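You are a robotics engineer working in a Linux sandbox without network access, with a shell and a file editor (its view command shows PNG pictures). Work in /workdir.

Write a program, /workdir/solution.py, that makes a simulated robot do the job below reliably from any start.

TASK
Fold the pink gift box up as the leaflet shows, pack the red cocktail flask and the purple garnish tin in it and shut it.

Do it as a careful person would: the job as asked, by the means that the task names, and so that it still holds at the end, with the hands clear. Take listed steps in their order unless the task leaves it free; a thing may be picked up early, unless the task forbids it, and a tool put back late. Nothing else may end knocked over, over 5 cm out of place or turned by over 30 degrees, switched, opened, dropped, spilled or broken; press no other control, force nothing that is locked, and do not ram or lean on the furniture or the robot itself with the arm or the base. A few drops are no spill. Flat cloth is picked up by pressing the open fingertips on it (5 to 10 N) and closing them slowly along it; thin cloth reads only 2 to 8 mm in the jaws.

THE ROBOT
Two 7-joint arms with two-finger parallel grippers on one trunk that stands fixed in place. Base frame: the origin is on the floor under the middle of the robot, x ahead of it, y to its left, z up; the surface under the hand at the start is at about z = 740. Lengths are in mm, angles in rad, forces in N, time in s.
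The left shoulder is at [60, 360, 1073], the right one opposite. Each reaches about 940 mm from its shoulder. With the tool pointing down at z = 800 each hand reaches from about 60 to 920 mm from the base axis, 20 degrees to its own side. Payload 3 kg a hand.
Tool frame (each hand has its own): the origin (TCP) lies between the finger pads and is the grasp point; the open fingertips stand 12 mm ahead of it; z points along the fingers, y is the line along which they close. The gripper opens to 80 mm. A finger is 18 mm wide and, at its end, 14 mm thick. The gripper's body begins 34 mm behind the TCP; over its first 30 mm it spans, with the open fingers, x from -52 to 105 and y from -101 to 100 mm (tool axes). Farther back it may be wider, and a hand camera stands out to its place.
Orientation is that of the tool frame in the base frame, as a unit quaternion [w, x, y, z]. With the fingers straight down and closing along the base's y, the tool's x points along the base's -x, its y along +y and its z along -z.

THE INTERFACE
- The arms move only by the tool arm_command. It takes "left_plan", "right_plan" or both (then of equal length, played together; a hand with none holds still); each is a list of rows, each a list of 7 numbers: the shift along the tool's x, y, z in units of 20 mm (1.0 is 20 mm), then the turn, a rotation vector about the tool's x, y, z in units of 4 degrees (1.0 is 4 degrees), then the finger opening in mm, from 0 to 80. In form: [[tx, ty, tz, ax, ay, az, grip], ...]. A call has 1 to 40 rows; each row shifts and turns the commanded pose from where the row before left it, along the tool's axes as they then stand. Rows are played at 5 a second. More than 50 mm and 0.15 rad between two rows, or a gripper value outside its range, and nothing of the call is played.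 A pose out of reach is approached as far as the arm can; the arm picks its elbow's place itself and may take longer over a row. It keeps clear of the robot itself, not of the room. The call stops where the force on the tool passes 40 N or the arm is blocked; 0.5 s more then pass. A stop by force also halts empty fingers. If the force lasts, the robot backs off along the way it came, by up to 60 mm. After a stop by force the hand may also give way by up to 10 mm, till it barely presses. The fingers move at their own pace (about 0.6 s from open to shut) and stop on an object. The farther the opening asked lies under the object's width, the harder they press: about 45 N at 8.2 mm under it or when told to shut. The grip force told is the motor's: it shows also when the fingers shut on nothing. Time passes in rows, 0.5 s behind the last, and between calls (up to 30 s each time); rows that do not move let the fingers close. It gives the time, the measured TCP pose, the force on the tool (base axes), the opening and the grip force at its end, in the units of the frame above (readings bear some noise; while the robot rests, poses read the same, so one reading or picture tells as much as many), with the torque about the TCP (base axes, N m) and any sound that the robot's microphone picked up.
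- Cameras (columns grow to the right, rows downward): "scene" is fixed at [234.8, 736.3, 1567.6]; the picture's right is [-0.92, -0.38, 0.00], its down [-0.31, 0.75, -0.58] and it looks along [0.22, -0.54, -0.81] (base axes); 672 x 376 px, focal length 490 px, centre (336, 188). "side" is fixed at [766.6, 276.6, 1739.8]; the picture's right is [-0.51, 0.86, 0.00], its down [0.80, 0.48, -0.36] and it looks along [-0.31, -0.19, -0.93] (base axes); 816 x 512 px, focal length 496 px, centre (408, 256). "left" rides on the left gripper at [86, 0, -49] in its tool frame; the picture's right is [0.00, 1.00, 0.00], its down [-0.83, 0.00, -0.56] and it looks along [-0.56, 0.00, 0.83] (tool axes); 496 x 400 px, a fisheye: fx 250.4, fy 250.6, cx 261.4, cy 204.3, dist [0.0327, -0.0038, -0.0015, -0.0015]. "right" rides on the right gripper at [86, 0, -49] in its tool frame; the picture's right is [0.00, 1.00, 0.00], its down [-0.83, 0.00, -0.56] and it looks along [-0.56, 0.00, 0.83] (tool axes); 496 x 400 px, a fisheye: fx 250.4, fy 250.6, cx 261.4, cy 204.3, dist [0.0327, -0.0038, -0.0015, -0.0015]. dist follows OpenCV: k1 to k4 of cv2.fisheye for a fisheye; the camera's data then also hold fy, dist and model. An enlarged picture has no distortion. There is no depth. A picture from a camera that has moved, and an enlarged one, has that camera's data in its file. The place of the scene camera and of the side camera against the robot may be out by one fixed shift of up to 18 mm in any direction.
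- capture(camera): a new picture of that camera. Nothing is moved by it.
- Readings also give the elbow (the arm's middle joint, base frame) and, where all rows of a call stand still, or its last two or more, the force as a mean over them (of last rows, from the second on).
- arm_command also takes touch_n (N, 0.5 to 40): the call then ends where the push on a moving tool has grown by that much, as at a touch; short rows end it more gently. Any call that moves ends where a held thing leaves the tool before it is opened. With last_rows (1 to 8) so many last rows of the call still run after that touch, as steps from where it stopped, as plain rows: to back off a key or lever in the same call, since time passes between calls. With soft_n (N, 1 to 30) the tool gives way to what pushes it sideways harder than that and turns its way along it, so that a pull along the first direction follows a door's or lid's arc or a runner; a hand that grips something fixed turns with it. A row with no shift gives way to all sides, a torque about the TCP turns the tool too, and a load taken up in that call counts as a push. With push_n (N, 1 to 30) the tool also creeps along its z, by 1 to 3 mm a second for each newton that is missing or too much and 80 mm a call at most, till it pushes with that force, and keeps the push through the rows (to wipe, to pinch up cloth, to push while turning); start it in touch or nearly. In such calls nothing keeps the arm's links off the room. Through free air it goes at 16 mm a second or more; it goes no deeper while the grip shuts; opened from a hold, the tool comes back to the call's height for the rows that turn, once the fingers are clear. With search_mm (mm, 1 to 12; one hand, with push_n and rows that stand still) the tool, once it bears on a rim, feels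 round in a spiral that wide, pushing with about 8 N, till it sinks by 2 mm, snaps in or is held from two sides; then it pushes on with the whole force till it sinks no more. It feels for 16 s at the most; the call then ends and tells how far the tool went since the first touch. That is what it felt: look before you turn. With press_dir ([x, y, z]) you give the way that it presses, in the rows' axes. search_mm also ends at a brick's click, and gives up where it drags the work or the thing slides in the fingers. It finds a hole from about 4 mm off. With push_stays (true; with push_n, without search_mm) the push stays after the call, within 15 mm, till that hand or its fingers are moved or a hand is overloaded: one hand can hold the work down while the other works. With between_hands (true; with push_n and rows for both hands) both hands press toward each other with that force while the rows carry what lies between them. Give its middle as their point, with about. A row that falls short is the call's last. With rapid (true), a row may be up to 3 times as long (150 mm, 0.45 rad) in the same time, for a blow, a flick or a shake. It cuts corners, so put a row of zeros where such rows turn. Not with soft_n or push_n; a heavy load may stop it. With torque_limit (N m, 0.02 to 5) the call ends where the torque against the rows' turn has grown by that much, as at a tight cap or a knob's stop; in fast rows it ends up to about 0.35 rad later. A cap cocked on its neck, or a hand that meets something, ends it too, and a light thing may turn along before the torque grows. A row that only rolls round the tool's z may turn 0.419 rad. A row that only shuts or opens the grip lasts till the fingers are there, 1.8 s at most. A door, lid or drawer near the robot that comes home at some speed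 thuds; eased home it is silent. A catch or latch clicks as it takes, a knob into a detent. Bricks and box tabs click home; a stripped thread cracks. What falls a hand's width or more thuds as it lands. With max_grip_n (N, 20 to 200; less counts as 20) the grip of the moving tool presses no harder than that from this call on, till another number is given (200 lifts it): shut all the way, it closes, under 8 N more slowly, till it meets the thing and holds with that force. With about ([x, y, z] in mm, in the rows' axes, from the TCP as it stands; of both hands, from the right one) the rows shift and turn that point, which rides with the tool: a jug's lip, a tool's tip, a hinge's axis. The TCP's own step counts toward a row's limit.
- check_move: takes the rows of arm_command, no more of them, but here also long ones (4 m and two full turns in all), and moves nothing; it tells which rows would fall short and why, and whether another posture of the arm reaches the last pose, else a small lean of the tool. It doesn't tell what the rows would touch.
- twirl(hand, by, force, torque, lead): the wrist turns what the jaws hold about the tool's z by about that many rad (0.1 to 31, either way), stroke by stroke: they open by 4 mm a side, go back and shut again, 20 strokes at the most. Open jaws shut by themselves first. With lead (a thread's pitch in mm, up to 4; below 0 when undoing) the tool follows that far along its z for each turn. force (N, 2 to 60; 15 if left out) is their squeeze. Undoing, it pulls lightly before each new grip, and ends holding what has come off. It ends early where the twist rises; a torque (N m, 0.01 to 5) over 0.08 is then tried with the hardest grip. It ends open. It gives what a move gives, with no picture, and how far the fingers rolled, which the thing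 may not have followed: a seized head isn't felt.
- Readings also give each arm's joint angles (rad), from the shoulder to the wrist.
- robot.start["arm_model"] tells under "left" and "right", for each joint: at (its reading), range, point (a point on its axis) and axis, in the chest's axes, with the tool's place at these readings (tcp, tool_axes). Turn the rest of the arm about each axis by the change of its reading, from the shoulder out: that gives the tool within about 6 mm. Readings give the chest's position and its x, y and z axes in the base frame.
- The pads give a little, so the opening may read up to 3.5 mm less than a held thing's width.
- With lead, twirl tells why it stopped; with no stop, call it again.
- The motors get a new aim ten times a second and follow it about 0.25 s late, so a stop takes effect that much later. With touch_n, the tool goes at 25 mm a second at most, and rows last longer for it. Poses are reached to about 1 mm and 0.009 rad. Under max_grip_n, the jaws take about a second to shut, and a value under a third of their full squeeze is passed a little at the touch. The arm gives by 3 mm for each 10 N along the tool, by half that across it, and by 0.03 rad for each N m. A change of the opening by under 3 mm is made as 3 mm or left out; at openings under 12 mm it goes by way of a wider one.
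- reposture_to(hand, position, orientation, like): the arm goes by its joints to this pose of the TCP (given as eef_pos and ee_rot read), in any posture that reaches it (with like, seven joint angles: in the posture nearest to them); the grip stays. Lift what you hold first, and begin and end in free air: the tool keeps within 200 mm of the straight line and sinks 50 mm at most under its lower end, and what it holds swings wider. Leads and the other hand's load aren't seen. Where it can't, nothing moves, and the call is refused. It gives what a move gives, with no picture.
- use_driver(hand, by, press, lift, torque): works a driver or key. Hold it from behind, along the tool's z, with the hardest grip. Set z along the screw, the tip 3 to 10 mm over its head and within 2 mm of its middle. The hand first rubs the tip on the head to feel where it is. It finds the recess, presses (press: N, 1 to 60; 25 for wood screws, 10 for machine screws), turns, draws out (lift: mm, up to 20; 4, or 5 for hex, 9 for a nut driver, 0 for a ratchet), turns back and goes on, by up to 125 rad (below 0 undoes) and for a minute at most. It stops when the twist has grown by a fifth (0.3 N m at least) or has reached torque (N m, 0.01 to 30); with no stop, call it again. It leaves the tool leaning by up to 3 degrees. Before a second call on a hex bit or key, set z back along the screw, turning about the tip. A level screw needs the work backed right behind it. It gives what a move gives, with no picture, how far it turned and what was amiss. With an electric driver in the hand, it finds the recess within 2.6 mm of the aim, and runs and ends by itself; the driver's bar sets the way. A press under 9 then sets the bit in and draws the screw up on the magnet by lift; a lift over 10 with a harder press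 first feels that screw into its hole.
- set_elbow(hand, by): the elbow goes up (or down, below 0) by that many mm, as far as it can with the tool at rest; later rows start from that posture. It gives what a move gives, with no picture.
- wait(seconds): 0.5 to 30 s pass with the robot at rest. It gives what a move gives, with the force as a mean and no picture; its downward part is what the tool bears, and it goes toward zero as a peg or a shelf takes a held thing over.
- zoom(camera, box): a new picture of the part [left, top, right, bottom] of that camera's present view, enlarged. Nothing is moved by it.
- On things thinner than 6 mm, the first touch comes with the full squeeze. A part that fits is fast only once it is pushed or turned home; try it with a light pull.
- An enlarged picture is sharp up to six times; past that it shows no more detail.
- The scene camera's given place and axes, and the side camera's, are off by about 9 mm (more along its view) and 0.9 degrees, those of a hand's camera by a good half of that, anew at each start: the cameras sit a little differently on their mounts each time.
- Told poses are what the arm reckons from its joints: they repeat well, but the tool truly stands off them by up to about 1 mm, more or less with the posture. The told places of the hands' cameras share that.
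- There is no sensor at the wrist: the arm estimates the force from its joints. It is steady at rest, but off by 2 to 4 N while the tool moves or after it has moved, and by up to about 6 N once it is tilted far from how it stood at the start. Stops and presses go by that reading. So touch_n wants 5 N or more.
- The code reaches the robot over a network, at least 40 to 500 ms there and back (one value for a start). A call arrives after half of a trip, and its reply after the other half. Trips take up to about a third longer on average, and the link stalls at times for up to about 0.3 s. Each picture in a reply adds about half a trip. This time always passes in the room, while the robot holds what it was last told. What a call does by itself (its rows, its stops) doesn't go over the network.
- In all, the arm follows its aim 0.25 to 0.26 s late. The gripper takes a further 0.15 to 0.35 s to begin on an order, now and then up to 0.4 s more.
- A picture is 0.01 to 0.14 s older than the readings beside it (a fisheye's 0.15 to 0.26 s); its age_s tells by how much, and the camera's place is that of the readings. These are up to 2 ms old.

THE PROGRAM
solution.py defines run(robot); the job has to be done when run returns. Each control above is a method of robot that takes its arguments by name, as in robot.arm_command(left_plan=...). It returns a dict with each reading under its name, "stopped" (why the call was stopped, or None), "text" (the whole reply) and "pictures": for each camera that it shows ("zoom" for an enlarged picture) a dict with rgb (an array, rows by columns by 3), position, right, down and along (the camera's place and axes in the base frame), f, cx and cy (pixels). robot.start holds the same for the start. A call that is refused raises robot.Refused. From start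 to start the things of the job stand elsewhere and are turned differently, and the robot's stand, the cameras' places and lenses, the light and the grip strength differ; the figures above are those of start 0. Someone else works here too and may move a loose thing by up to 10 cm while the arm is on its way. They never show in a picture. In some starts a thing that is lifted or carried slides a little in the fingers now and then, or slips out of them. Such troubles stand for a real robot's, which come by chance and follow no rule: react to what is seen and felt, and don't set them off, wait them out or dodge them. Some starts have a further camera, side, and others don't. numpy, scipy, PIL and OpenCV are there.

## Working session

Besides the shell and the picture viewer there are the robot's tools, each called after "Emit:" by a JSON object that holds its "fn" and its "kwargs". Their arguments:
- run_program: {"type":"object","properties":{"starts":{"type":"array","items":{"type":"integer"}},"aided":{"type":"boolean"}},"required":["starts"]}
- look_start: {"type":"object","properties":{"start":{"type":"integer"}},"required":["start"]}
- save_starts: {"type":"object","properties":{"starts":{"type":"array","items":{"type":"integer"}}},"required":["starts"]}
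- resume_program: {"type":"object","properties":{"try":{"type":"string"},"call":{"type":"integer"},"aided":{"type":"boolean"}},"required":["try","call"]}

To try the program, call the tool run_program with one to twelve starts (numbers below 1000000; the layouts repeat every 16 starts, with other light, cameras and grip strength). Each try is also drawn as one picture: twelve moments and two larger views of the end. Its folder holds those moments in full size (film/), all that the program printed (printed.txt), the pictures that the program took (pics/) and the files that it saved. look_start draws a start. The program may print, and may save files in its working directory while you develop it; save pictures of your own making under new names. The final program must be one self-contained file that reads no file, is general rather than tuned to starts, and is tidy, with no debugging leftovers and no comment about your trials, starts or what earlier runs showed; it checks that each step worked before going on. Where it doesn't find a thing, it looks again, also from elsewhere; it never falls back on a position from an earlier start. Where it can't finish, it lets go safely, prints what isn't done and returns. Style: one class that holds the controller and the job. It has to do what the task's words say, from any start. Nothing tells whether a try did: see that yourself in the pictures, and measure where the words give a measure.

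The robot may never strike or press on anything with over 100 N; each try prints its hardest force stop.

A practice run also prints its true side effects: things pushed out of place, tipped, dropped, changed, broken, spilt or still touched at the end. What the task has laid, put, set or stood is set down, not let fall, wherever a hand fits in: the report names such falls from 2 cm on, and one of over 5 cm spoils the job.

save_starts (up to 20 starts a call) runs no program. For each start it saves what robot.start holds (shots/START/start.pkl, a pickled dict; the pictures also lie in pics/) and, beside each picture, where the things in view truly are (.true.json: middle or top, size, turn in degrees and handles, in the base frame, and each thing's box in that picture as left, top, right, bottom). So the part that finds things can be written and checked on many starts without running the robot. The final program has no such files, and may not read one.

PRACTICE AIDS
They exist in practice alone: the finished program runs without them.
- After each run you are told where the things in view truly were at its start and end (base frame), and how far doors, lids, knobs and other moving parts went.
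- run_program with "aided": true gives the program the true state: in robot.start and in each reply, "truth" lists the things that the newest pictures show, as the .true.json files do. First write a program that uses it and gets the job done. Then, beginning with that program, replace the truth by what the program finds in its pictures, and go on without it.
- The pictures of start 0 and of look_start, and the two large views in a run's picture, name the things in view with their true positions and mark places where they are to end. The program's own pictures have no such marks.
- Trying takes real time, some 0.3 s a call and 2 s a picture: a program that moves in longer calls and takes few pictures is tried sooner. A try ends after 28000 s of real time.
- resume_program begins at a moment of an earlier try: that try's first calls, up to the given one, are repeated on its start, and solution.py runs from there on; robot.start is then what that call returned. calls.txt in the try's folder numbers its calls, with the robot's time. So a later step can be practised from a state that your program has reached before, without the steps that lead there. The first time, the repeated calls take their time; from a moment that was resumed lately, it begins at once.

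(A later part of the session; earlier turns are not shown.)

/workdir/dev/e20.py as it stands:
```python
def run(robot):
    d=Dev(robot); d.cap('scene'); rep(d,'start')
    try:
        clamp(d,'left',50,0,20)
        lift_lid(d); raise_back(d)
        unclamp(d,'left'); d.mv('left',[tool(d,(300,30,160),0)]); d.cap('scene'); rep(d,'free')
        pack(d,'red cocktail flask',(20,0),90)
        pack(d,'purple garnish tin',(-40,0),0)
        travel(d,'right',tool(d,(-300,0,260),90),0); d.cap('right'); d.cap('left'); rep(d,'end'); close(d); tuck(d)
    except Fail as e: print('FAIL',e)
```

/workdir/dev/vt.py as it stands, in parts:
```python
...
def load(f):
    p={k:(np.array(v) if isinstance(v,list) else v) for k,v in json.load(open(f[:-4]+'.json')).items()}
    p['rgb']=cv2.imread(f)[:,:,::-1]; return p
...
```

```bash
cd /workdir; cat runs/042_start0/log.txt | cut -c1-220; echo; cat runs/042_start3/log.txt | cut -c1-220
```

```text
== #0 survey the table
[16] #18 flask (array([ 666.7, -127.1]), 56) ([666.0, -131.0, 749.0], 55.0, 0)
[16] #18 tin (array([409.4, -91.8]), 207) ([408.0, -93.0, 748.0], 252.0, 0)
edge 360.0 -275.0 station [451. 180.] pose [458.2 307.4  94.4] [0.  1.5 0.1] mount [ 2.1 -5.   3.5 -0.4  0.4 -0.4 -7.8 -1.6  4.7 -0.2  0.3 -0.3]
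== #18 make room
[24] #23 flask (array([ 666. , -126.9]), 56) ([666.0, -131.0, 749.0], 55.0, 0)
[24] #24 tin (array([409.4, -91.8]), 207) ([408.0, -93.0, 748.0], 252.0, 0)
[27] #30 tin (array([410.8, -90.4]), 153) ([408.0, -93.0, 748.0], 252.0, 0)
[41] #44 tin (array([ 408., -224.]), 360) ([408.0, -226.0, 748.0], 251.0, 0)
== #44 raise the near side
     check ['row 21, 22, 23, 24, 25, 26 (row 21: joint 4 at its end (1 is at the shoulder); short by 17.0 mm and 0.0 rad; another posture of the arm reaches the last pose)']
[48] #51 press l n102 1.00 (458,310,94) e[-0.4  4.2  0.2] 
[58] #58 raise_near_side r n149 0.96 (458,307,94) e[-0.4  1.1  0.2] 
[83] #69 raise_near_side r n140 0.95 (458,308,95) e[-1.   1.1  0.2] s+48/45
== #69 raise the far side
     check ['row 20, 21, 25, 26 (row 20: joint 4 at its end (1 is at the shoulder); short by 4.0 mm and 0.052 rad; another posture of the arm reaches the last pose)']
     check ["row 28, 29 (row 28: the arm would meet the robot's body; short by 6.0 mm and 0.122 rad; another posture of the arm reaches the last pose)"]
     check ['row 22, 23, 24, 25, 26, 27, 28, 29 (row 22: joint 2, 4 at its end (1 is at the shoulder); short by 6.0 mm and 0.105 rad; another posture of the arm reaches the last pos
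     check ['row 26, 27, 28, 29, 30, 31 (row 26: joint 4 at its end (1 is at the shoulder); short by 8.0 mm and 0.122 rad; another posture of the arm reaches the last pose)']
raise the far side: the left hand finds no way
[97] #83 find_box l n335 0.99 (459,308,94) e[ 0.1  1.5 -0.1] s+46/45 s--0/0
     check ["row 7, 8, 9, 10, 11, 12, 13 (row 7: the arm would meet the robot's body; short by 6.0 mm and 0.035 rad; another posture of the arm reaches the last pose)"]
     check ['row 11, 12, 13, 14, 15 (row 11: joint 4 at its end (1 is at the shoulder); short by 7.0 mm and 0.052 rad; another posture of the arm reaches the last pose)']
     check ["row 8, 9, 10, 11, 12, 13, 14, 15 (row 8: the arm would meet the robot's body; short by 10.0 mm and 0.087 rad; another posture of the arm reaches the last pose)"]
     check ['row 12, 13, 14, 15 (row 12: joint 4 at its end (1 is at the shoulder); short by 13.0 mm and 0.14 rad; another posture of the arm reaches the last pose)']
raise the far side: the left hand finds no way
[97] #89 find_box l n334 0.99 (459,309,94) e[ 0.   1.6 -0. ] s+46/45 s--0/0
     check ["row 7, 8, 9, 10, 11, 12, 13 (row 7: the arm would meet the robot's body; short by 6.0 mm and 0.035 rad; another posture of the arm reaches the last pose)"]
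     check ['row 11, 12, 13, 14, 15 (row 11: joint 4 at its end (1 is at the shoulder); short by 7.0 mm and 0.035 rad; another posture of the arm reaches the last pose)']
     check ["row 8, 9, 10, 11, 12, 13, 14, 15 (row 8: the arm would meet the robot's body; short by 10.0 mm and 0.087 rad; another posture of the arm reaches the last pose)"]
     check ['row 12, 13, 14, 15 (row 12: joint 4 at its end (1 is at the shoulder); short by 13.0 mm and 0.14 rad; another posture of the arm reaches the last pose)']
raise the far side: the left hand finds no way
[97] #95 find_box l n334 0.99 (459,308,94) e[ 0.   1.6 -0.1] s+46/45 s--0/0
     check ["row 7, 8, 9, 10, 11, 12, 13 (row 7: the arm would meet the robot's body; short by 6.0 mm and 0.035 rad; another posture of the arm reaches the last pose)"]
     check ['row 11, 12, 13, 14, 15 (row 11: joint 4 at its end (1 is at the shoulder); short by 7.0 mm and 0.052 rad; another posture of the arm reaches the last pose)']
     check ["row 8, 9, 10, 11, 12, 13, 14, 15 (row 8: the arm would meet the robot's body; short by 10.0 mm and 0.087 rad; another posture of the arm reaches the last pose)"]
     check ['row 12, 13, 14, 15 (row 12: joint 4 at its end (1 is at the shoulder); short by 13.0 mm and 0.14 rad; another posture of the arm reaches the last pose)']
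raise the far side: the left hand finds no way
[97] #101 find_box l n335 0.99 (459,309,94) e[ 0.1  1.6 -0.1] s+46/45 s--0/0
Stopped: could not raise the far side. Not done: the sides, the ears, the front wall, the back wall and the lid, packing, shutting the box.
END 97.0 T(458,307,94) s+45

== #0 survey the table
[24] #18 flask (array([653. , -26.4]), 348) ([631.0, -22.0, 749.0], 167.0, 0)
[24] #18 tin (array([866.,  45.]), 180) ([865.0, 46.0, 748.0], 240.0, 0)
edge 460.0 -230.0 station [551. 180.] pose [650.  298.7 287.3] [ 0.9 -1.1 -0.1] mount [  0.3   4.4   2.8  -0.   -0.1   0.4   2.4   2.8 -15.4  -0.1   0.    0.3]
== #18 make room
[33] #23 flask (array([633.4, -21.5]), 167) ([631.0, -22.0, 749.0], 167.0, 0)
[33] #24 tin None ([865.0, 46.0, 748.0], 240.0, 0)
[33] #26 tin None ([865.0, 46.0, 748.0], 240.0, 0)
[37] #29 tin (array([866.6,  43.2]), 333) ([865.0, 46.0, 748.0], 240.0, 0)
[49] #39 flask (array([634. , -23.1]), 167) ([631.0, -22.0, 749.0], 167.0, 0)
[68] #53 flask (array([ 761.2, -107.7]), 167) ([758.0, -107.0, 749.0], 167.0, 0)
== #53 raise the near side
     check ['row 12, 15, 16 (row 12: the arm is stretched; short by 45.0 mm and 0.122 rad; no clear posture reaches the last pose from here)']
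[78] #60 press l n96 0.99 (651,300,287) e[ 1.4 -0.1 -0.2] 
[90] #67 raise_near_side r n117 0.94 (650,297,287) e[ 0.8 -2.4  0.2] 
[117] #78 raise_near_side r n114 0.95 (651,299,288) e[ 0.6 -2.7  0.1] s-46/45
== #78 raise the far side
[131] #84 pinch_side l n106 0.94 (648,301,288) e[-1.7 -0.3 -0.2] s-47/45
[146] #94 square_up l n164 0.99 (551,179,270) e[ 0.2 -0.5 -0.2] s-46/45
[146] #95 raise_far_side l n165 0.99 (551,179,270) e[ 0.2 -0.4 -0.2] 
[152] #98 press r n100 1.00 (552,178,270) e[ 1.6 -1.9  0.1] 
[161] #104 raise_far_side l n151 0.98 (551,179,270) e[ 0.2 -0.6 -0.2] 
[188] #115 raise_far_side l n132 0.99 (549,180,271) e[ 0.4 -0.4 -0.1] s+45/44
== #115 set the sides upright
[190] #117 set_sides l n144 0.99 (549,180,271) e[ 0.3 -0.1 -0.2] 
[198] #120 pinch_side r n136 1.00 (549,179,271) e[ 0.8 -0.8  0.1] s-45/45
[217] #127 set_sides l n137 0.99 (548,180,271) e[ 0.1 -0.6 -0.3] s+44/43
[243] #135 set_sides l n136 0.96 (548,180,271) e[ 0.  -0.7 -0.2] s+79/78
[251] #141 set_sides r n104 0.99 (547,178,272) e[-0.5 -2.2  0.4] s-77
== #141 turn the blank round
[259] #146 pinch_side l n173 0.99 (549,179,271) e[ 1.1 -1.7  0.1] s-75/75
[303] #166 turn_round l n97 0.99 (544,180,90) e[ 0.6  0.4 -0.2] s+79/78 s-71/70
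== #166 fold in a back ear
[308] #169 clamp r n164 0.98 (544,179,90) e[-0.  -0.5  0.2] s+79
[312] #172 pinch_side l n147 0.89 (545,180,90) e[ 1.8  0.9 -0.4] s+77/78
[318] #177 clamp r n172 0.97 (546,178,90) e[-0.2 -0.2  0.1] 
[343] #185 fold_ear r n170 0.99 (547,179,90) e[-0.1 -0.1  0.1] be-84/84
== #185 fold in a back ear
[364] #193 fold_ear r n178 0.99 (547,179,90) e[0.2 0.1 0.3] be+86/86
== #193 fold in a front ear
[372] #199 clamp l n99 0.99 (547,180,89) e[ 0.1  0.9 -0.4] s+80
[375] #202 pinch_side r n149 0.87 (549,182,89) e[ 2.4  3.8 -1.2] s+81/79
[381] #207 clamp l n96 0.99 (550,178,88) e[ 0.3  1.  -0.2] 
[405] #215 fold_ear l n103 0.99 (550,177,88) e[-0.1  0.7 -0.6] fe-85/84
== #215 fold in a front ear
[427] #223 fold_ear l n112 0.97 (550,178,88) e[-0.   1.1 -0.4] fe+87/84
== #223 raise the front wall
[453] #234 raise_front l n114 0.97 (551,176,88) e[ 0.3  0.1 -0.2] fr51/49
== #234 roll the inner wall
  NOTE #242 squeeze/roll_front: stopped in row 3 (left hand): the held thing left the tool; the commanded pose is now the measured one
  NOTE #244 squeeze/roll_front: stopped in row 3 (left hand): the held thing left the tool; the commanded pose is now the measured one
[495] #256 roll_front r n181 0.97 (552,171,88) e[0.4 0.2 0.2] fr89/52 ri90/52 in90/56
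[500] #259 roll_front l n78 0.93 (553,171,88) e[0.8 0.4 0.2] fr53/52 ri63/52 in90/56
roll the inner wall: not done yet
[500] #260 clamp l n79 0.93 (552,171,87) e[0.  0.3 0.1] ri63/52 in90/56 s+81
[504] #263 pinch_side r n112 0.84 (553,172,87) e[0.8 1.7 0. ] ri62/52 in90/56 s+84/80
[510] #268 clamp l n77 0.93 (553,171,87) e[0.2 0.1 0. ] ri62/52 in90/56
  NOTE #273 roll_front/step: stopped in row 12 (left hand): the force on the tool passed its limit at 44 N (the readings are from after the stop); the commanded pose is now the measured one
roll the inner wall: stopped in row 12 (left hand): the force on the tool passed its limit at 44 N (the readings are from after the stop); the commanded pose is now the measured one
[539] #285 find_box l n445 0.98 (555,169,87) e[ 0.1 -1.4 -0. ] fr51/52 ri30/49 in74/53 s+80/79
[546] #288 clamp l n79 0.99 (556,170,87) e[ 0.4 -0.1 -0.3] ri30/49 in74/53 s+80/79
[550] #291 pinch_side r n110 0.87 (556,172,87) e[1.1 1.4 0. ] ri30/49 in74/53 s+83/79
[557] #296 clamp l n75 0.97 (556,171,87) e[ 0.5  0.  -0.5] ri31/49 in74/53
  NOTE #301 roll_front/step: stopped in row 12 (left hand): the force on the tool passed its limit at 48 N (the readings are from after the stop); the commanded pose is now the measured one
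roll the inner wall: stopped in row 12 (left hand): the force on the tool passed its limit at 48 N (the readings are from after the stop); the commanded pose is now the measured one
[586] #313 find_box l n436 0.97 (558,171,87) e[-0.1 -0.7  0.1] fr52/52 ri30/48 in71/53 s+80/79
[592] #316 clamp l n78 0.97 (558,171,87) e[ 0.1 -0.4 -0.3] ri30/48 in71/53 s+80/79
[597] #319 pinch_side r n112 0.95 (559,173,87) e[0.9 1.6 0. ] ri31/48 in72/53 s+83/79
[603] #324 clamp l n76 0.97 (560,171,87) e[ 0.5 -0.8 -0. ] ri31/48 in72/53
  NOTE #329 roll_front/step: stopped in row 11 (left hand): the force on the tool passed its limit at 44 N (the readings are from after the stop); the commanded pose is now the measured one
roll the inner wall: stopped in row 11 (left hand): the force on the tool passed its limit at 44 N (the readings are from after the stop); the commanded pose is now the measured one
[632] #341 find_box l n437 0.98 (561,170,87) e[-0.3 -0.9  0.1] fr51/52 ri30/48 in71/53 s+80/79
Stopped: could not roll the inner wall. Not done: the front wall, the back wall and the lid, packing, shutting the box.
END 632.4 T(561,171,87) fr52 ri48 in53 s+79 fe+84 be+86 fe-84
```

```bash
cd /workdir
ls runs/042_start4 runs/042_start4/film; sed -n '480,490p' runs/042_start4/calls.txt | cut -c1-300; sed -n '68,76p' runs/042_start4/calls.txt | cut -c1-300
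```

```text
runs/042_start4:
calls.txt
dev.pkl
film
film.png
log.txt
pics
printed.txt
solution.py

runs/042_start4/film:
00_0s.png
01_38s.png
02_65s.png
03_102s.png
04_150s.png
05_211s.png
06_277s.png
07_392s.png
08_543s.png
09_710s.png
10_788s.png
11_917s.png
480 752.8 s capture
481 752.9 s check_move
482 755.8 s arm_command
483 759.8 s arm_command
484 761.7 s arm_command
485 762.5 s arm_command
486 764.0 s arm_command
487 765.8 s arm_command
488 769.0 s arm_command
489 769.1 s check_move
490 773.2 s arm_command
68 94.4 s arm_command
69 96.5 s arm_command
70 96.5 s capture
71 96.7 s check_move
72 100.7 s arm_command
73 101.4 s arm_command
74 102.4 s arm_command
75 103.5 s arm_command
76 104.7 s arm_command
```

View /workdir/runs/042_start4/film.png

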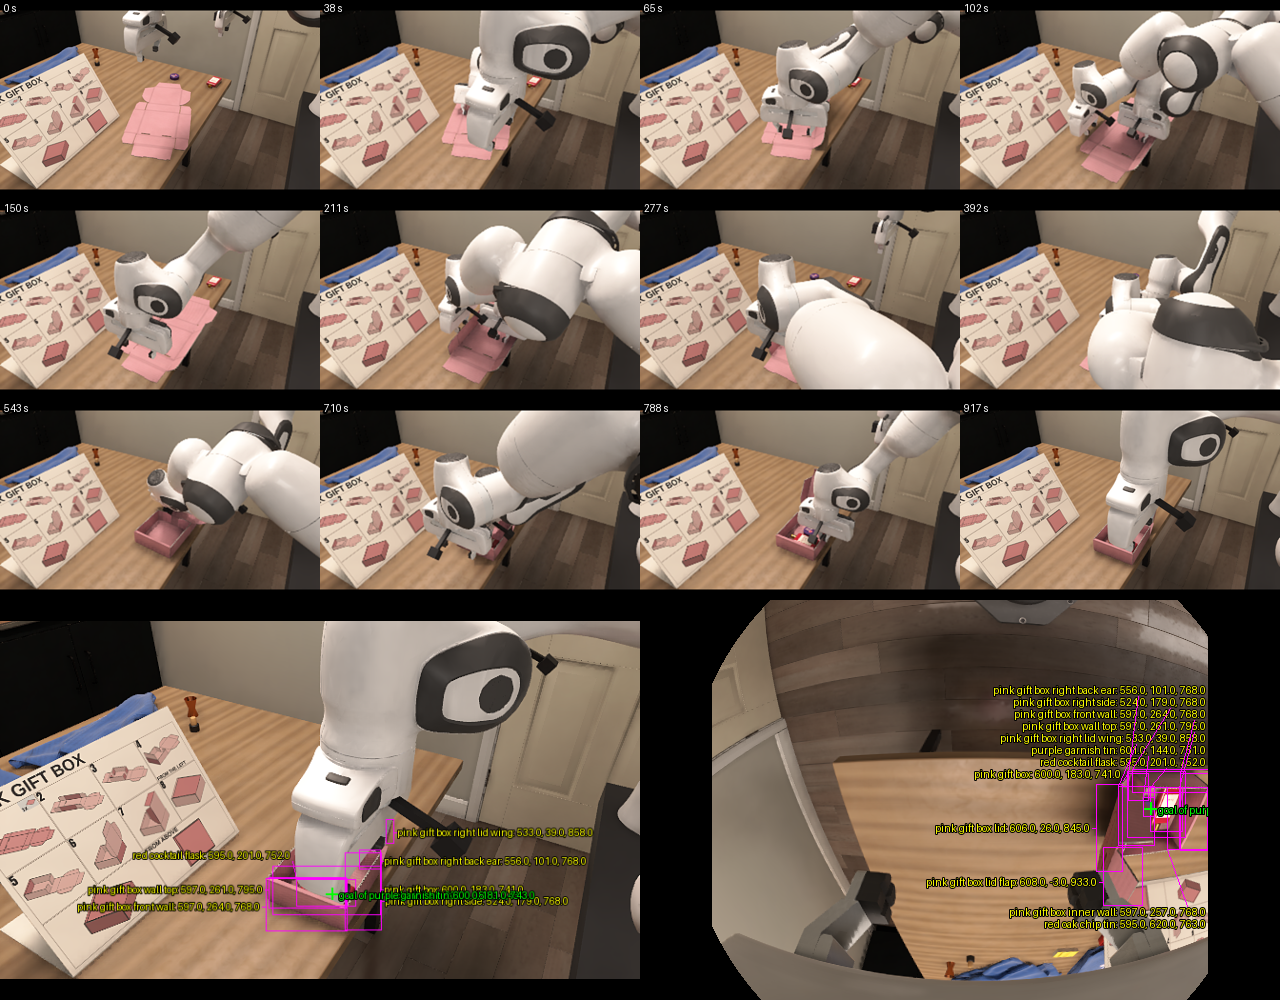

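View /workdir/runs/042_start4/film/03_102s.png

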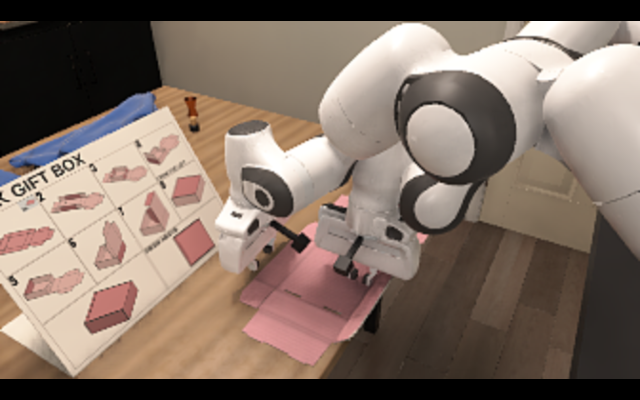

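```bash
cd /workdir; cat dev/mock2.py; cat dev/p8.py | head -120; grep -n "" runs/040_start10/log.txt | tail -45 | cut -c1-230
```

```text
# kinematic stand-in: catches slips in solution.py
import sys,pickle,json,os,numpy as np
from scipy.spatial.transform import Rotation as Rot
G={}; exec(open('/workdir/solution.py').read(),G); G['print']=print
class R:
    class Refused(Exception): pass
    def __init__(m,s):
        m.start=pickle.load(open(f'/workdir/shots/{s}/start.pkl','rb')); m.s=dict(m.start); m.s['text']=''; m.s['stopped']=None; m.n=0
    def arm_command(m,left_plan=None,right_plan=None,**k):
        m.s=dict(m.s); m.n+=1
        for h,p in (('left',left_plan),('right',right_plan)):
            if p is None: continue
            assert 1<=len(p)<=40,len(p); json.dumps(p)
            x=np.array(m.s[h+'_eef_pos']); q=m.s[h+'_ee_rot']; M=Rot.from_quat([*q[1:],q[0]]).as_matrix()
            for r in p:
                assert np.linalg.norm(r[:3])*20<=50 and np.radians(np.linalg.norm(r[3:6])*4)<=.15 and 0<=r[6]<=80,r
                x=x+M@np.array(r[:3])*20; M=M@Rot.from_rotvec(np.radians(np.array(r[3:6])*4)).as_matrix()
            q=Rot.from_matrix(M).as_quat(); m.s[h+'_eef_pos']=list(x); m.s[h+'_ee_rot']=[q[3],*q[:3]]; m.s[h+'_gripper_width']={0:2.6,40:51}.get(r[6],r[6])
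            m.s[h+'_ft_force']=[0,0,25*(k.get('step') is None and abs(np.linalg.norm(p[0][:3])*20-1.1)<.12)]
        m.s['clock']+=len(left_plan or right_plan)*.2+.8; m.s['text']='heard: click'
        return m.s
    def check_move(m,**k):
        assert all(1<=len(p)<=40 for p in k.values()) and len({len(p) for p in k.values()})==1; json.dumps(k); m.n+=1; return {'text':''}
    def wait(m,seconds): m.s['clock']+=seconds; return m.s
    def capture(m,camera): m.n+=1; return {**m.s,'pictures':m.start['pictures']}
class J(G['GiftBoxJob']):
    def survey(s):
        W=[s.capture(h) for h in G['HANDS']]; s.state=s.search_table(W,s.state); s.edge,s.table_end=s.find_table(W)
        s.things={n:s.find_thing(W,n) or (np.array([865,46.]),0) for n in G['THINGS']}
    def observe(s,h,*p): s.robot.n+=1; return 0
    def find(s,n): return 0
    def find_box(s,*p): pass
    def release(s):
        super().release()
    def put(s,pose,o):
        super().put(pose,o); n=s.cur; s.things[n]=(pose[0][:2],s.things[n][1] if o>70 else 0)
    def pick(s,n,*a): s.cur=n; return super().pick(n,*a)
for st in sys.argv[1:] or ['3']:
    r=R(st); j=J(r); j.run(); print(st,'mock calls',r.n,'time',round(r.s['clock']),j.station,{k:v[0].round() for k,v in j.things.items()})
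def bk(d): return ' '.join(f"{k}={d.T[n]['now']:.0f}" for k,n in (('bw','back wall'),('lid','lid'),('flap','lid flap'),('lw','left lid wing'),('rw','right lid wing'),('lbe','left back ear'),('rbe','right back ear')))+' '+boxs(d)
def raise_back(d,h='right',dwell=6):
    fitbox(d); lean=-30
    def at(a,gap=0,drop=15):
        t=np.radians(a); C=np.array([-81.5-207.4*np.cos(t),1.5+207.4*np.sin(t)]); l=np.radians(-lean)
        up=np.array([-np.sin(l),np.cos(l)]); n=np.array([np.cos(l),np.sin(l)])
        P=C-up*drop-n*gap
        return tool(d,(P[0],0,P[1]),0,lean,0,(8.8,0,12))
    p,R=at(0,16,-22); travel(d,h,(p-d.B[:,0]*22,R),30)
    for a,gap,drop in ((0,6,-18),(6,4,-14),(15,2,0),(30,0,12),(50,0,15),(70,0,15),(85,0,15),(93,0,15)):
        d.mv(h,[at(a,gap,drop)],step=12,still=1); print(a,bk(d),d.B.T@d.force(h))
    wait(d,dwell)
    d.mv(h,[at(a) for a in (80,65,50,40)],step=20,still=1); print('rest',bk(d))
    p,R=d.cmd[h]; d.mv(h,[(p-d.B[:,0]*30+UP*80,R)])
def pack(d,name,at,az,h='right'):
    t=d.T[name]; c=np.array(t['centre'],float); yaw=t['yaw'] if 'flask' in name else 90
    yaw=(yaw%180); R=rz(yaw-90)@DOWN; p=np.array([c[0],c[1],740+8.7+12])
    travel(d,h,(p+UP*40,R),76,z=220); z0=d.force(h); d.mv(h,[(p,R)],step=15,still=1); w=shut(d,h,40)
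    d.mv(h,[(p+UP*60,R)],still=2); print(name,'w',w,d.last[h+'_gripper_width'],d.last[h+'_finger_force'],d.force(h)-z0,d.T[name]['centre'],d.T[name]['tilt'])
    fitbox(d); g=tool(d,(*at,11.5),az)
    travel(d,h,(g[0]+UP*70,g[1]),z=230); d.mv(h,[(g[0]+UP*5,g[1])],step=15,still=1); z0=d.force(h)
    for dz in (2,0,-1): d.mv(h,[(g[0]+UP*dz,g[1])],step=1.5,still=1); print(dz,d.force(h)-z0,d.T[name]['centre'])
    shut(d,h,59); d.mv(h,[(g[0]+UP*70,g[1])],step=15); d.cap(h); print(d.L(d.T[name]['centre']),d.T[name]['yaw'],d.T[name]['tilt'],bk(d))

def lidpose(d,b,ur=None,lam=25,s=138):
    t,l=np.radians([b,lam]); k=np.array([np.cos(l),np.sin(l)]); n=np.array([-np.sin(t),np.cos(t)]); C=np.array([-81.,54.5])+1.4*n
    if ur is None: P=C+s*np.array([np.cos(t),np.sin(t)])-94.3*k
    else: P=np.array([ur,C[1]+max(-((ur-C[0]+m*k[0])*n[0])/n[1]-m*k[1] for m in (80,94.3))])
    return fpose(d,*P,-lam,-40)
def close(d,h='right',g='left'):
    clamp(d,g,50,0,20); fitbox(d)
    def back(a,gap=0):
        t=np.radians(a); P=np.array([-81.5-207.4*np.cos(t),1.5+207.4*np.sin(t)])-15*np.array([-.24,.97])-(gap+0)*np.array([.97,.24])
        return fpose(d,*P,-25,54.3)
    a0=d.T['back wall']['now']; p,R=back(a0-8); travel(d,h,(p-d.B[:,0]*15,R),80,z=280)
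    d.mv(h,[back(a) for a in np.linspace(a0-8,78,5)]+[lidpose(d,90)],step=15,still=1); print('up',bk(d),d.B.T@d.force(h))
    for b in (80,68): d.mv(h,[lidpose(d,b)],step=10,still=1); print(b,bk(d),d.B.T@d.force(h),d.B.T@d.force(g))
    p,R=d.pose(g); d.mv(g,[(p,d.cmd[g][1])]); shut(d,g,30); p,R=d.cmd[g]; d.mv(g,[(p-R[:,2]*35,R),tool(d,(220,20,130),0,25)]); d.grip[g]=0; d.cap(g); print('free',bk(d))
    for b in (55,50,45,38,30,24): d.mv(h,[lidpose(d,b,-89)],step=8,still=1); print(b,bk(d),d.B.T@d.force(h))
    fitbox(d)
    d.mv(h,[lidpose(d,20,-89,27.5),lidpose(d,20,-82.9,27.5)],step=4,still=1); print(20,bk(d),d.B.T@d.force(h)); d.cap(g)
def tuck(d,h='right',g='left'):
    t=np.radians(20); F=np.array([-81.5+153*np.cos(t),54.5+153*np.sin(t)])
    def at(phi,r,gap=0):
        a=np.radians(20-phi); P=F+r*np.array([np.cos(a),np.sin(a)])+(1.4+gap)*np.array([-np.sin(a),np.cos(a)])
        return tool(d,(P[0],0,P[1]),0,25,0,(-8.8,0,12))
    d.mv(g,[at(35,34,25),at(40,34,4)],step=15)
    for phi,r in ((60,36),(75,35),(88,34),(100,33)): d.mv(g,[at(phi,r)],step=5,still=1); print('flap',phi,bk(d),d.B.T@d.force(h),d.B.T@d.force(g))
    d.cap(g)
    for b,uz in ((16,(69,72)),(12,(70,68)),(9,(71,66))):
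        d.go(**{h:[lidpose(d,b,-82.9,b+7.5)],g:[tool(d,(uz[0],0,uz[1]),0,25,0,(-8.8,0,12))]},step=4,turn=.03,still=1); print('lower',b,bk(d),d.B.T@d.force(h),d.B.T@d.force(g))
    d.mv(g,[tool(d,(100,0,80),0,25),tool(d,(160,0,120),0,25)],step=12); print('off',bk(d))
    for b in (5,2,0,-1.5): d.mv(h,[lidpose(d,b,-82.9,b+7.5)],step=3,turn=.02,still=1); print('shut',b,bk(d),d.B.T@d.force(h))
    wait(d,8); p,R=d.cmd[h]; d.mv(h,[(p+UP*10-d.B[:,0]*5,R),(p+UP*100-d.B[:,0]*20,R)],step=8); d.cap(g); print('free',bk(d))
    for k in range(3): wait(d,10); print('wait',bk(d))
def lift_lid(d,h='right',top=55):
    fitbox(d); p,R=tool(d,(-222,72.3,34),0,-25,0,(0,0,0)); A=d.W(-81.5,0,1.5)
    def at(a): Q=rax(d.B[:,1],a); return A+Q@(p-A),Q@R
    travel(d,h,(p+UP*35,R),30); d.mv(h,[(p,R)],still=1); print('wing',shut(d,h))
    d.mv(h,[at(a) for a in np.linspace(0,top,10)],still=1); print('lifted',bk(d),d.B.T@d.force(h)); wait(d,2)
    d.mv(h,[at(a) for a in np.linspace(top,25,4)]); letgo(d,h,30,45,30); print('rest',bk(d))
def raise_back(d,h='right',dwell=6):
    fitbox(d); lean=-30; a0=d.T['back wall']['now']
    if a0<8: raise Fail('back')
    def at(a,gap=0,drop=15):
        t=np.radians(a); C=np.array([-81.5-207.4*np.cos(t),1.5+207.4*np.sin(t)]); l=np.radians(-lean)
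        up=np.array([-np.sin(l),np.cos(l)]); n=np.array([np.cos(l),np.sin(l)])
        P=C-up*drop-n*gap
        return tool(d,(P[0],0,P[1]),0,lean,0,(8.8,0,12))
    p,R=at(a0,10,22); travel(d,h,(p-d.B[:,0]*25,R),30,z=200)
    for a,drop in ((a0,22),(40,18),(55,15),(70,15),(85,15),(93,15)):
        d.mv(h,[at(a,0,drop)],step=12,still=1); print(a,bk(d),d.B.T@d.force(h))
    wait(d,dwell)
    d.mv(h,[at(a) for a in (80,65,50,40)],step=20,still=1); print('rest',bk(d))
    p,R=d.cmd[h]; d.mv(h,[(p-d.B[:,0]*30+UP*80,R)])
    if d.T['back wall']['now']<35: raise Fail('back')
10:70 bw=64 lid=9 flap=48 lw=85 rw=90 lbe=82 rbe=88 box [558.0, 183.0, 742.0] -180.0 0 [-0.4  1.5  0.5]
11:85 bw=81 lid=9 flap=48 lw=85 rw=90 lbe=82 rbe=89 box [558.0, 183.0, 742.0] -179.0 0 [ 0.   1.2 -0.3]
12:93 bw=89 lid=9 flap=48 lw=85 rw=90 lbe=82 rbe=90 box [558.0, 183.0, 742.0] -179.0 0 [ 1.3  0.3 -0.9]
13:rest bw=40 lid=0 flap=48 lw=85 rw=90 lbe=82 rbe=87 box [558.0, 183.0, 741.0] -180.0 0
14:[478] free bw=40 fw=90 iw=87 lbe=86 llw=85 ls=89 l=0 lf=48 rbe=87 rfe=90 rlw=90 rs=90 wt=92 | box [558.  182.3] 90.0 0 741.0
15:red cocktail flask w 51.5 51.5 34.6 [-0.9 -0.7 -0.4] [636.0, -247.0, 809.0] 0
16:2 [ 0.4  1.4 -0.1] [558.0, 201.0, 752.0]
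17:0 [-0.4 -0.2  4.3] [558.0, 202.0, 752.0]
18:-1 [-0.3  0.3  4.5] [558.0, 202.0, 752.0]
19:[20.7 -0.1 12. ] -90.0 0 bw=40 lid=-0 flap=48 lw=85 rw=90 lbe=86 rbe=87 box [558.0, 184.0, 741.0] -180.0 0
20:purple garnish tin w 50.6 50.6 35.3 [-0.2 -0.7 -0.3] [806.0, -267.0, 808.0] 0
21:2 [-0.5 -0.1 -0.5] [558.0, 144.0, 752.0]
22:0 [-0.9 -1.3  4.1] [558.0, 144.0, 751.0]
23:-1 [ 0.2 -0.2  5.5] [558.0, 144.0, 751.0]
24:[-40.4   0.6  11. ] 23.0 0 bw=40 lid=-0 flap=48 lw=85 rw=90 lbe=86 rbe=87 box [558.0, 184.0, 741.0] -180.0 0
25:[527] end bw=40 fw=90 iw=87 lbe=86 llw=85 ls=89 l=-0 lf=48 rbe=87 rfe=90 rlw=90 rs=90 wt=92 | box [558.  184.3] 90.7 0 741.0
26:grab 89.8 2.6 34.9 [-0.4 -0.1 -0.2] box [558.0, 184.0, 741.0] -179.0 0
27:[535] clamped [ 1.4  3.6 11.6] bw=40 fw=90 iw=87 lbe=86 llw=85 ls=89 l=-0 lf=48 rbe=87 rfe=90 rlw=90 rs=90 wt=92 | box [558.2 184.4] 90.5 0 741.0
28:up bw=86 lid=6 flap=49 lw=85 rw=90 lbe=86 rbe=89 box [559.0, 185.0, 741.0] -179.0 0 [ 0.1  0.8 -0.4]
29:80 bw=90 lid=9 flap=49 lw=85 rw=90 lbe=86 rbe=90 box [559.0, 185.0, 742.0] -179.0 0 [ 0.2  0.5 -0.9] [-1.7  0.4  9.8]
30:68 bw=90 lid=21 flap=49 lw=85 rw=90 lbe=90 rbe=90 box [559.0, 185.0, 741.0] -179.0 0 [-1.1  0.7  0.1] [ 0.5  1.5 11.2]
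31:free bw=90 lid=21 flap=49 lw=85 rw=90 lbe=90 rbe=90 box [559.0, 186.0, 741.0] -180.0 0
32:55 bw=90 lid=34 flap=49 lw=85 rw=90 lbe=90 rbe=90 box [559.0, 188.0, 741.0] -179.0 0 [-0.9  0.9  0.6]
33:50 bw=90 lid=38 flap=49 lw=85 rw=90 lbe=90 rbe=90 box [559.0, 188.0, 741.0] -179.0 0 [0.9 0.6 0.6]
34:45 bw=90 lid=43 flap=49 lw=86 rw=90 lbe=90 rbe=90 box [559.0, 188.0, 741.0] -179.0 0 [ 1.8  0.9 -0.8]
35:38 bw=90 lid=50 flap=49 lw=87 rw=90 lbe=90 rbe=90 box [559.0, 188.0, 741.0] -179.0 0 [0.8 1.4 0.8]
36:30 bw=90 lid=58 flap=49 lw=88 rw=90 lbe=90 rbe=90 box [559.0, 188.0, 741.0] -179.0 0 [1.3 0.6 1.4]
37:24 bw=90 lid=65 flap=49 lw=88 rw=90 lbe=90 rbe=90 box [559.0, 188.0, 741.0] -179.0 0 [0.8 1.5 0.5]
38:20 bw=90 lid=68 flap=48 lw=88 rw=90 lbe=90 rbe=90 box [560.0, 193.0, 741.0] -180.0 0 [-0.1  1.1 -0.6]
39:flap 60 bw=86 lid=76 flap=57 lw=88 rw=90 lbe=89 rbe=89 box [560.0, 193.0, 741.0] -180.0 0 [ 0.1  1.8 -1.1] [-0.9 -1.1  0.6]
40:flap 75 bw=86 lid=76 flap=69 lw=88 rw=90 lbe=89 rbe=89 box [560.0, 190.0, 741.0] -180.0 0 [-0.8  1.7 -1.4] [ 1.8 -1.3 -0.2]
41:flap 88 bw=86 lid=76 flap=84 lw=88 rw=90 lbe=89 rbe=89 box [560.0, 190.0, 741.0] -180.0 0 [-1.7  2.  -1.5] [ 2.9 -1.7  1.1]
42:flap 100 bw=86 lid=75 flap=96 lw=88 rw=90 lbe=89 rbe=89 box [560.0, 190.0, 741.0] -179.0 0 [-2.3  2.3 -1.6] [ 3.2 -0.4  0.6]
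43:lower 16 bw=86 lid=77 flap=100 lw=88 rw=90 lbe=89 rbe=89 box [560.0, 189.0, 741.0] -180.0 0 [-2.9  1.6  2.1] [ 3.2 -1.3 -0.1]
44:lower 12 bw=87 lid=81 flap=95 lw=88 rw=90 lbe=89 rbe=89 box [560.0, 189.0, 741.0] -180.0 0 [-1.4  1.6  1.9] [ 3.3 -1.5  0.1]
45:lower 9 bw=87 lid=84 flap=92 lw=88 rw=90 lbe=89 rbe=89 box [560.0, 189.0, 741.0] -180.0 0 [-1.5  1.6  2.1] [ 2.6 -0.9  0.3]
46:off bw=87 lid=84 flap=92 lw=88 rw=90 lbe=89 rbe=89 box [560.0, 189.0, 741.0] -180.0 0
47:shut 5 bw=87 lid=88 flap=91 lw=88 rw=90 lbe=89 rbe=90 box [559.0, 189.0, 741.0] -180.0 0 [-0.4  1.7  0.2]
48:shut 2 bw=88 lid=91 flap=89 lw=88 rw=90 lbe=89 rbe=90 box [560.0, 189.0, 741.0] -180.0 0 [-1.2  0.6  0.2]
49:shut 0 bw=88 lid=93 flap=87 lw=88 rw=90 lbe=90 rbe=90 box [559.0, 189.0, 741.0] -180.0 0 [ 0.4 -0.8  0.2]
50:shut -1.5 bw=88 lid=94 flap=86 lw=88 rw=90 lbe=90 rbe=90 box [559.0, 189.0, 741.0] -180.0 0 [0.  0.2 1.3]
51:free bw=88 lid=94 flap=86 lw=88 rw=90 lbe=90 rbe=90 box [559.0, 189.0, 741.0] -180.0 0
52:wait bw=88 lid=94 flap=86 lw=88 rw=90 lbe=90 rbe=90 box [559.0, 189.0, 741.0] -180.0 0
53:wait bw=88 lid=94 flap=86 lw=88 rw=90 lbe=90 rbe=90 box [559.0, 189.0, 741.0] -180.0 0
54:wait bw=88 lid=94 flap=86 lw=88 rw=90 lbe=90 rbe=90 box [559.0, 189.0, 741.0] -180.0 0
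```

```bash
cd /workdir; grep -n "def prise" -A32 dev/p4.py | head -70; grep -n "prise(" dev/e1[2-9].py dev/e20.py dev/p[5-7].py | cut -c1-260; python3 - <<'E'
import pickle,numpy as np
s=pickle.load(open('shots/0/start.pkl','rb'))
import pprint; pprint.pprint(s['arm_model'],compact=True,width=200)
E
```

```text
dev/e12.py:4:    prise(d,'left','right side',(20,76.5),(0,1),53,90,(82,4))
dev/e13.py:3:    prise(d,'left','left side',(30,-76.5),(0,-1),53,90,(85,2),w=40,first=-1)
dev/e19.py:6:        prise(d,'right','left lid wing',(-222,-72.3),(0,-1),44,90,158,7,first=1,slide=30,w2=80)
dev/e19.py:9:        prise(d,'right','right lid wing',(-222,72.3),(0,1),44,90,158,7,first=-1,slide=30,w2=80)
dev/e19.py:12:        prise(d,'right','lid flap',(-287.5,0),(-1,0),43.8,180,90,3,w=50)
dev/p7.py:1:def prise(d,h,name,H,n,L,az,top,dwell,over=5.5,w=24,lift=7,sw=3.,first=1,slide=0,w2=None):
{'left': {'at': [0.03962, -0.42761, 0.01902, 2.55185, 0.00977, 1.01805, 0.05166],
          'axis': [[0.0, 0.0, -1.0], [0.0395, 0.9992, 0.0], [0.4144, -0.0164, -0.9099], [0.0568, 0.9984, 0.0079], [-0.8496, 0.0442, 0.5256], [0.0517, 0.9987, -0.0004], [0.0007, 0.0004, 1.0]],
          'point': [[60.0, 360.0, 0.0], [60.0, 360.0, 0.0], [-71.0, 365.2, 287.5], [4.0, 360.6, 321.8], [373.5, 340.7, 190.1], [373.5, 340.7, 190.1], [461.3, 336.1, 83.1]],
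          'range': [[-2.86234, 2.86234], [-1.72788, 1.72788], [-2.86234, 2.86234], [0.10472, 3.03687], [-2.86234, 2.86234], [-0.57596, 3.12414], [-3.64774, 2.07694]],
          'slides': [False, False, False, False, False, False, False],
          'tcp': [461.2, 336.0, -16.9],
          'tool_axes': [[-1.0, 0.0, 0.0007], [0.0, 1.0, -0.0004], [-0.0007, -0.0004, -1.0]]},
 'right': {'at': [0.47037, 0.02601, 0.0747, 2.26491, -0.00297, 0.8505, 0.54838],
           'axis': [[0.0, 0.0, 1.0], [-0.4533, 0.8914, 0.0], [0.0232, 0.0118, 0.9997], [-0.5186, 0.855, 0.0019], [0.6421, 0.391, -0.6594], [-0.5203, 0.854, -0.0003], [0.0003, -0.0001, -1.0]],
           'point': [[60.0, -360.0, 0.0], [60.0, -360.0, 0.0], [67.3, -356.3, 315.9], [137.8, -313.5, 313.8], [431.0, -135.3, 122.6], [431.0, -135.3, 122.6], [506.2, -89.5, 15.6]],
           'range': [[-2.86234, 2.86234], [-1.72788, 1.72788], [-2.86234, 2.86234], [0.10472, 3.03687], [-2.86234, 2.86234], [-0.57596, 3.12414], [-3.64774, 2.07694]],
           'slides': [False, False, False, False, False, False, False],
           'tcp': [506.2, -89.5, -84.4],
           'tool_axes': [[-1.0, 0.0013, -0.0003], [0.0013, 1.0, -0.0001], [0.0003, -0.0001, -1.0]]}}
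```

```bash
cd /workdir; grep -n "def prise" -A30 dev/p3.py | cut -c1-240; grep -n "def roll" -A32 dev/p6.py | tail -36 | cut -c1-260; cat runs/035_start10/log.txt | cut -c1-220 | tail -40
```

```text
22:def prise(d,h,name,H,n,L,az,tops,over=5.5,w=60,lift=7,sw=3.,first=1,zt=None,fine=False,slide=0):
23-    fitbox(d); H=np.array([*H,0.]); N=np.array([*n,0.]); E=np.cross(N,UP)*first; R0=tool(d,H,az)[1]
24-    sx=-np.sign(R0[:,0]@d.B@N); sy=np.sign(R0[:,1]@d.B@E); s=w/2+7
25-    def at(which,r,z,roll,yaw):
26-        # which=+1 lifting finger, -1 taking finger; roll raises the lifting finger, yaw puts it ahead
27-        R=rax(d.B@np.cross(E,-N),yaw)@rax(d.B@np.cross(E,UP),roll)@R0
28-        return d.W(*(H+N*r+UP*z+E*s*which))-R@np.array([8.8*sx,s*sy*which,12]),R
29-    def where(which):
30-        p,R=d.pose(h); q=d.L(p+R@np.array([8.8*sx,s*sy*which,12]))-H; return np.array([q@N,q[2]])
31-    d.mv(h,[(*at(1,L+4,90,-1,sw),w),at(1,L+4,5,-1,sw)],still=1); sync(d,h)
32-    d.mv(h,[at(1,L+4,-1.5,-1,sw)],step=1.3); z0=where(1)[1]; F=d.B.T@d.force(h)
33-    d.mv(h,[at(1,L+4,z0+.3,-1,sw)]+[at(1,r,z0+.3,-1,sw) for r in np.arange(L+3,L-over-.1,-1)]); print(name,'table',round(z0,1),F,'edge',where(1),d.B.T@d.force(h))
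34-    roll=np.degrees(np.arcsin((lift-1)/(2*s))); r1=np.sqrt(L*L-lift*lift)-over
35-    way=[at(1,L-over,z0+lift/2,roll/2-.5,sw),at(1,r1,z0+lift,roll,sw),at(1,r1,z0+lift,roll,0),at(-1,r1,z0+1.5,roll,-sw)]
36-    zt=zt or .66*L; gap=lift-1
37-    for a in (17,25,33,41,49):
38-        t=np.radians(a); way.append(at(-1,(L-over)*np.cos(t),min(zt,L*np.sin(t)-gap),roll*(49-a)/40,-sw*(49-a)/40))
39-    def face(a):
40-        t=np.radians(a); return at(-1,L*np.cos(t)+1.4*np.sin(t) if a<90 else (zt-1.5)/np.tan(t)+1.4/np.sin(t),zt,0,0)
41-    if fine:
42-        for q in way: d.mv(h,[q]); print('   ',d.T[name]['now'],where(1),where(-1),d.B.T@d.force(h),d.T['pink gift box']['centre'])
43-        way=[]
44-    else: d.mv(h,way); print('   ',d.T[name]['now'],where(1),where(-1),d.B.T@d.force(h),d.T['pink gift box']['centre'])
45-    if d.T[name]['now']<20: raise Fail('prise')
46-    def over_(a,r=L-11,du=0):
47-        t=np.radians(a); p,R=at(-1,r*np.cos(t)+1.4*np.sin(t),1.5+r*np.sin(t)-1.4*np.cos(t),0,0); return p+d.B@E*du,R
48-    if tops:
49-        top,dw=tops; way=[face(min(top,90))]+[over_(a,du=slide*min(1,(a-90)/20)) for a in np.arange(100,top+1,5)]
50-        d.mv(h,way,step=8); a=d.T[name]['now']; F=d.B.T@d.force(h); wait(d,dw)
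51-        d.mv(h,[over_(a,du=slide) for a in np.arange(top,95,-15)]+[(face(.75*top-30)[0]+d.B@E*slide,face(90)[1])],step=12); print('   top',top,'got',a,F,'rest',d.T[name]['now'],boxs(d))
52-        leave(d,h,60); rep(d,'  rest')
26-    d.mv(h,[(*fpose(d,78.1,18,0,0),0)],step=6,still=3); print('shut',fr(d),d.B.T@d.force(h),d.last[h+'_gripper_width'],d.last[h+'_finger_force'])
27-    shut(d,h,40); print('open',fr(d))
28-def trymv(d,h,way,**k):
29-    for i in range(4):
30-        try: return d.mv(h,way,**k)
31-        except Fail as e:
32-            if 'left the tool' not in str(e): raise
33-            way=way[-1:]
34:def roll(d,h='left'):
35-    fitbox(d)
36-    def at(f,lean,w=None,gap=0,rho=28):
37-        t,l=np.radians([f,lean]); b=np.radians(min(92,.72*f)); H=np.array([81.5-6.8*np.sin(b),54.5+6.8*np.cos(b)]); n=np.array([np.cos(t),np.sin(t)]); e=np.array([-np.sin(t),np.cos(t)]); k=np.array([np.cos(l),-np.sin(l)])
38-        P=H+e*rho+n*(1.4+14.3*max(0,n@k))
39-        w=w or (np.array([83+gap,55])-P)@k
40-        return (*fpose(d,*P,lean,-w/2),float(w))
41-    w=55; travel(d,h,fpose(d,178,60,20,-w/2-14.3),w)
42-    d.mv(h,[fpose(d,u,z,20,-w/2-14.3) for u,z in ((150,66),(120,80),(95,90))]+[at(f,20,w,rho=r) for f,r in ((0,36),(20,32),(40,30),(60,28),(80,28),(100,32))],step=12,still=1); print(0,fr(d))
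43-    for f,lean,gap,rho in ((115,16,3,38),(130,12,1,41),(145,7,0,42),(155,3,0,42),(163,0,0,42),(171,0,0,42)):
44-        q=at(f,lean,None,gap,rho); trymv(d,h,[q],step=6,still=3); print(f,round(q[2]),fr(d),d.B.T@d.force(h),d.last[h+'_gripper_width'],d.last[h+'_finger_force'])
45-    trymv(d,h,[(*fpose(d,78.1,14.5,0,0),0)],step=6,still=3); print('shut',fr(d),d.B.T@d.force(h),d.last[h+'_gripper_width'],d.last[h+'_finger_force'])
46-    shut(d,h,40); print('open',fr(d))
47:def roll(d,h='left'):
48-    fitbox(d)
49-    def at(b,i,rho,lean,w=None,gap=0):
50-        t,l,b=np.radians([b+i,lean,b]); H=np.array([81.5-6.8*np.sin(b),54.5+6.8*np.cos(b)]); n=np.array([np.cos(t),np.sin(t)]); e=np.array([-np.sin(t),np.cos(t)]); k=np.array([np.cos(l),-np.sin(l)])
51-        P=H+e*rho+n*1.4+(14.3*k if n@k>.1 else 0)
52-        w=w or (np.array([83+gap,55])-P)@k
53-        return (*fpose(d,*P,lean,-w/2),float(w))
54-    w=55; travel(d,h,fpose(d,178,60,20,-w/2-14.3),w)
55-    d.mv(h,[fpose(d,u,z,20,-w/2-14.3) for u,z in ((150,66),(120,74),(95,75))]+[at(0,0,14,20,w)],step=12)
56-    d.mv(h,[at(b,i,r,20,w) for b,i,r in ((15,8,14),(30,10,15),(45,10,19))],step=3,still=1); print(0,fr(d),d.B.T@d.force(h))
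57-    d.mv(h,[at(b,i,r,20,w) for b,i,r in ((58,12,28),(72,12,26),(85,15,32))],step=5,still=1); print(1,fr(d),d.B.T@d.force(h))
58-    for b,i,rho,lean,gap in ((92,23,38,16,3),(92,38,41,12,1),(92,53,42,7,0),(92,63,42,3,0),(92,71,42,0,0),(90,81,42,0,0)):
59-        q=at(b,i,rho,lean,None,gap); trymv(d,h,[q],step=6,still=3); print(b+i,round(q[2]),fr(d),d.B.T@d.force(h),d.last[h+'_gripper_width'],d.last[h+'_finger_force'])
60-    trymv(d,h,[(*fpose(d,78.1,14.5,0,0),0)],step=6,still=3); print('shut',fr(d),d.B.T@d.force(h),d.last[h+'_gripper_width'],d.last[h+'_finger_force'])
61-    shut(d,h,40); print('open',fr(d))
[291] start bw=0 fw=90 iw=100 lbe=78 lfe=90 llw=0 ls=89 l=-0 rbe=86 rfe=90 rs=90 wt=79 | box [556.9 183.6] 89.5 0 741.0
  NOTE heard: click, click
56 fw=90 wt=80 iw=99 ls=89 rs=90 lfe=90 rfe=90 box [557.0, 184.0, 741.0] 179.0 0 [0.9 1.8 4.9] ['heard: click, click']
53 fw=90 wt=82 iw=97 ls=89 rs=90 lfe=90 rfe=90 box [557.0, 184.0, 741.0] 179.0 0 [ 0.8  4.1 13. ] []
50 fw=90 wt=88 iw=92 ls=89 rs=90 lfe=91 rfe=90 box [557.0, 184.0, 741.0] 179.0 0 [-0.5  5.9 18.8] []
47 fw=90 wt=90 iw=89 ls=89 rs=90 lfe=90 rfe=90 box [557.0, 184.0, 741.0] 179.0 0 [ 0.4  8.1 26.7] []
44 fw=90 wt=93 iw=86 ls=90 rs=90 lfe=90 rfe=90 box [557.0, 184.0, 741.0] 179.0 0 [ 1.   9.4 32.1] []
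off fw=90 wt=93 iw=86 ls=90 rs=90 lfe=90 rfe=90 box [557.0, 183.0, 742.0] 179.0 0
off fw=90 wt=93 iw=86 ls=90 rs=90 lfe=90 rfe=90 box [557.0, 183.0, 742.0] 179.0 0
clock: 309.8
left_eef_pos: [556.6, 223.7, 821.0]
left_ee_rot: [0.001, 0.006, 1.0, 0.0]
left_ft_force: [-1.2, 0.2, -0.4]
left_moment: [-0.04, -0.03, 0.11]
left_gripper_width: 0.0
left_finger_force: 26.5
left_joint angles: [-0.677, 0.588, 0.881, 2.285, -0.824, 0.625, 0.822]
left_elbow: [270.9, 448.1, 1307.0]
right_eef_pos: [495.3, -16.7, 891.4]
right_ee_rot: [0.002, -0.705, 0.71, -0.001]
right_ft_force: [0.2, -0.1, 0.6]
right_moment: [0.03, -0.09, 0.05]
right_gripper_width: 39.7
right_finger_force: 0.1
right_joint angles: [0.23, 0.312, 0.436, 2.203, -0.215, 0.661, -0.747]
right_elbow: [216.1, -288.1, 1351.0]
left joints allow a turn about the tool's z of: [4.712, -2.443]
chest position: [-0.2, 0.0, 1073.0]
chest axes: [[1.0, 0.0, 0.0001], [0.0, 1.0, 0.0], [-0.0001, 0.0, 1.0]]
```

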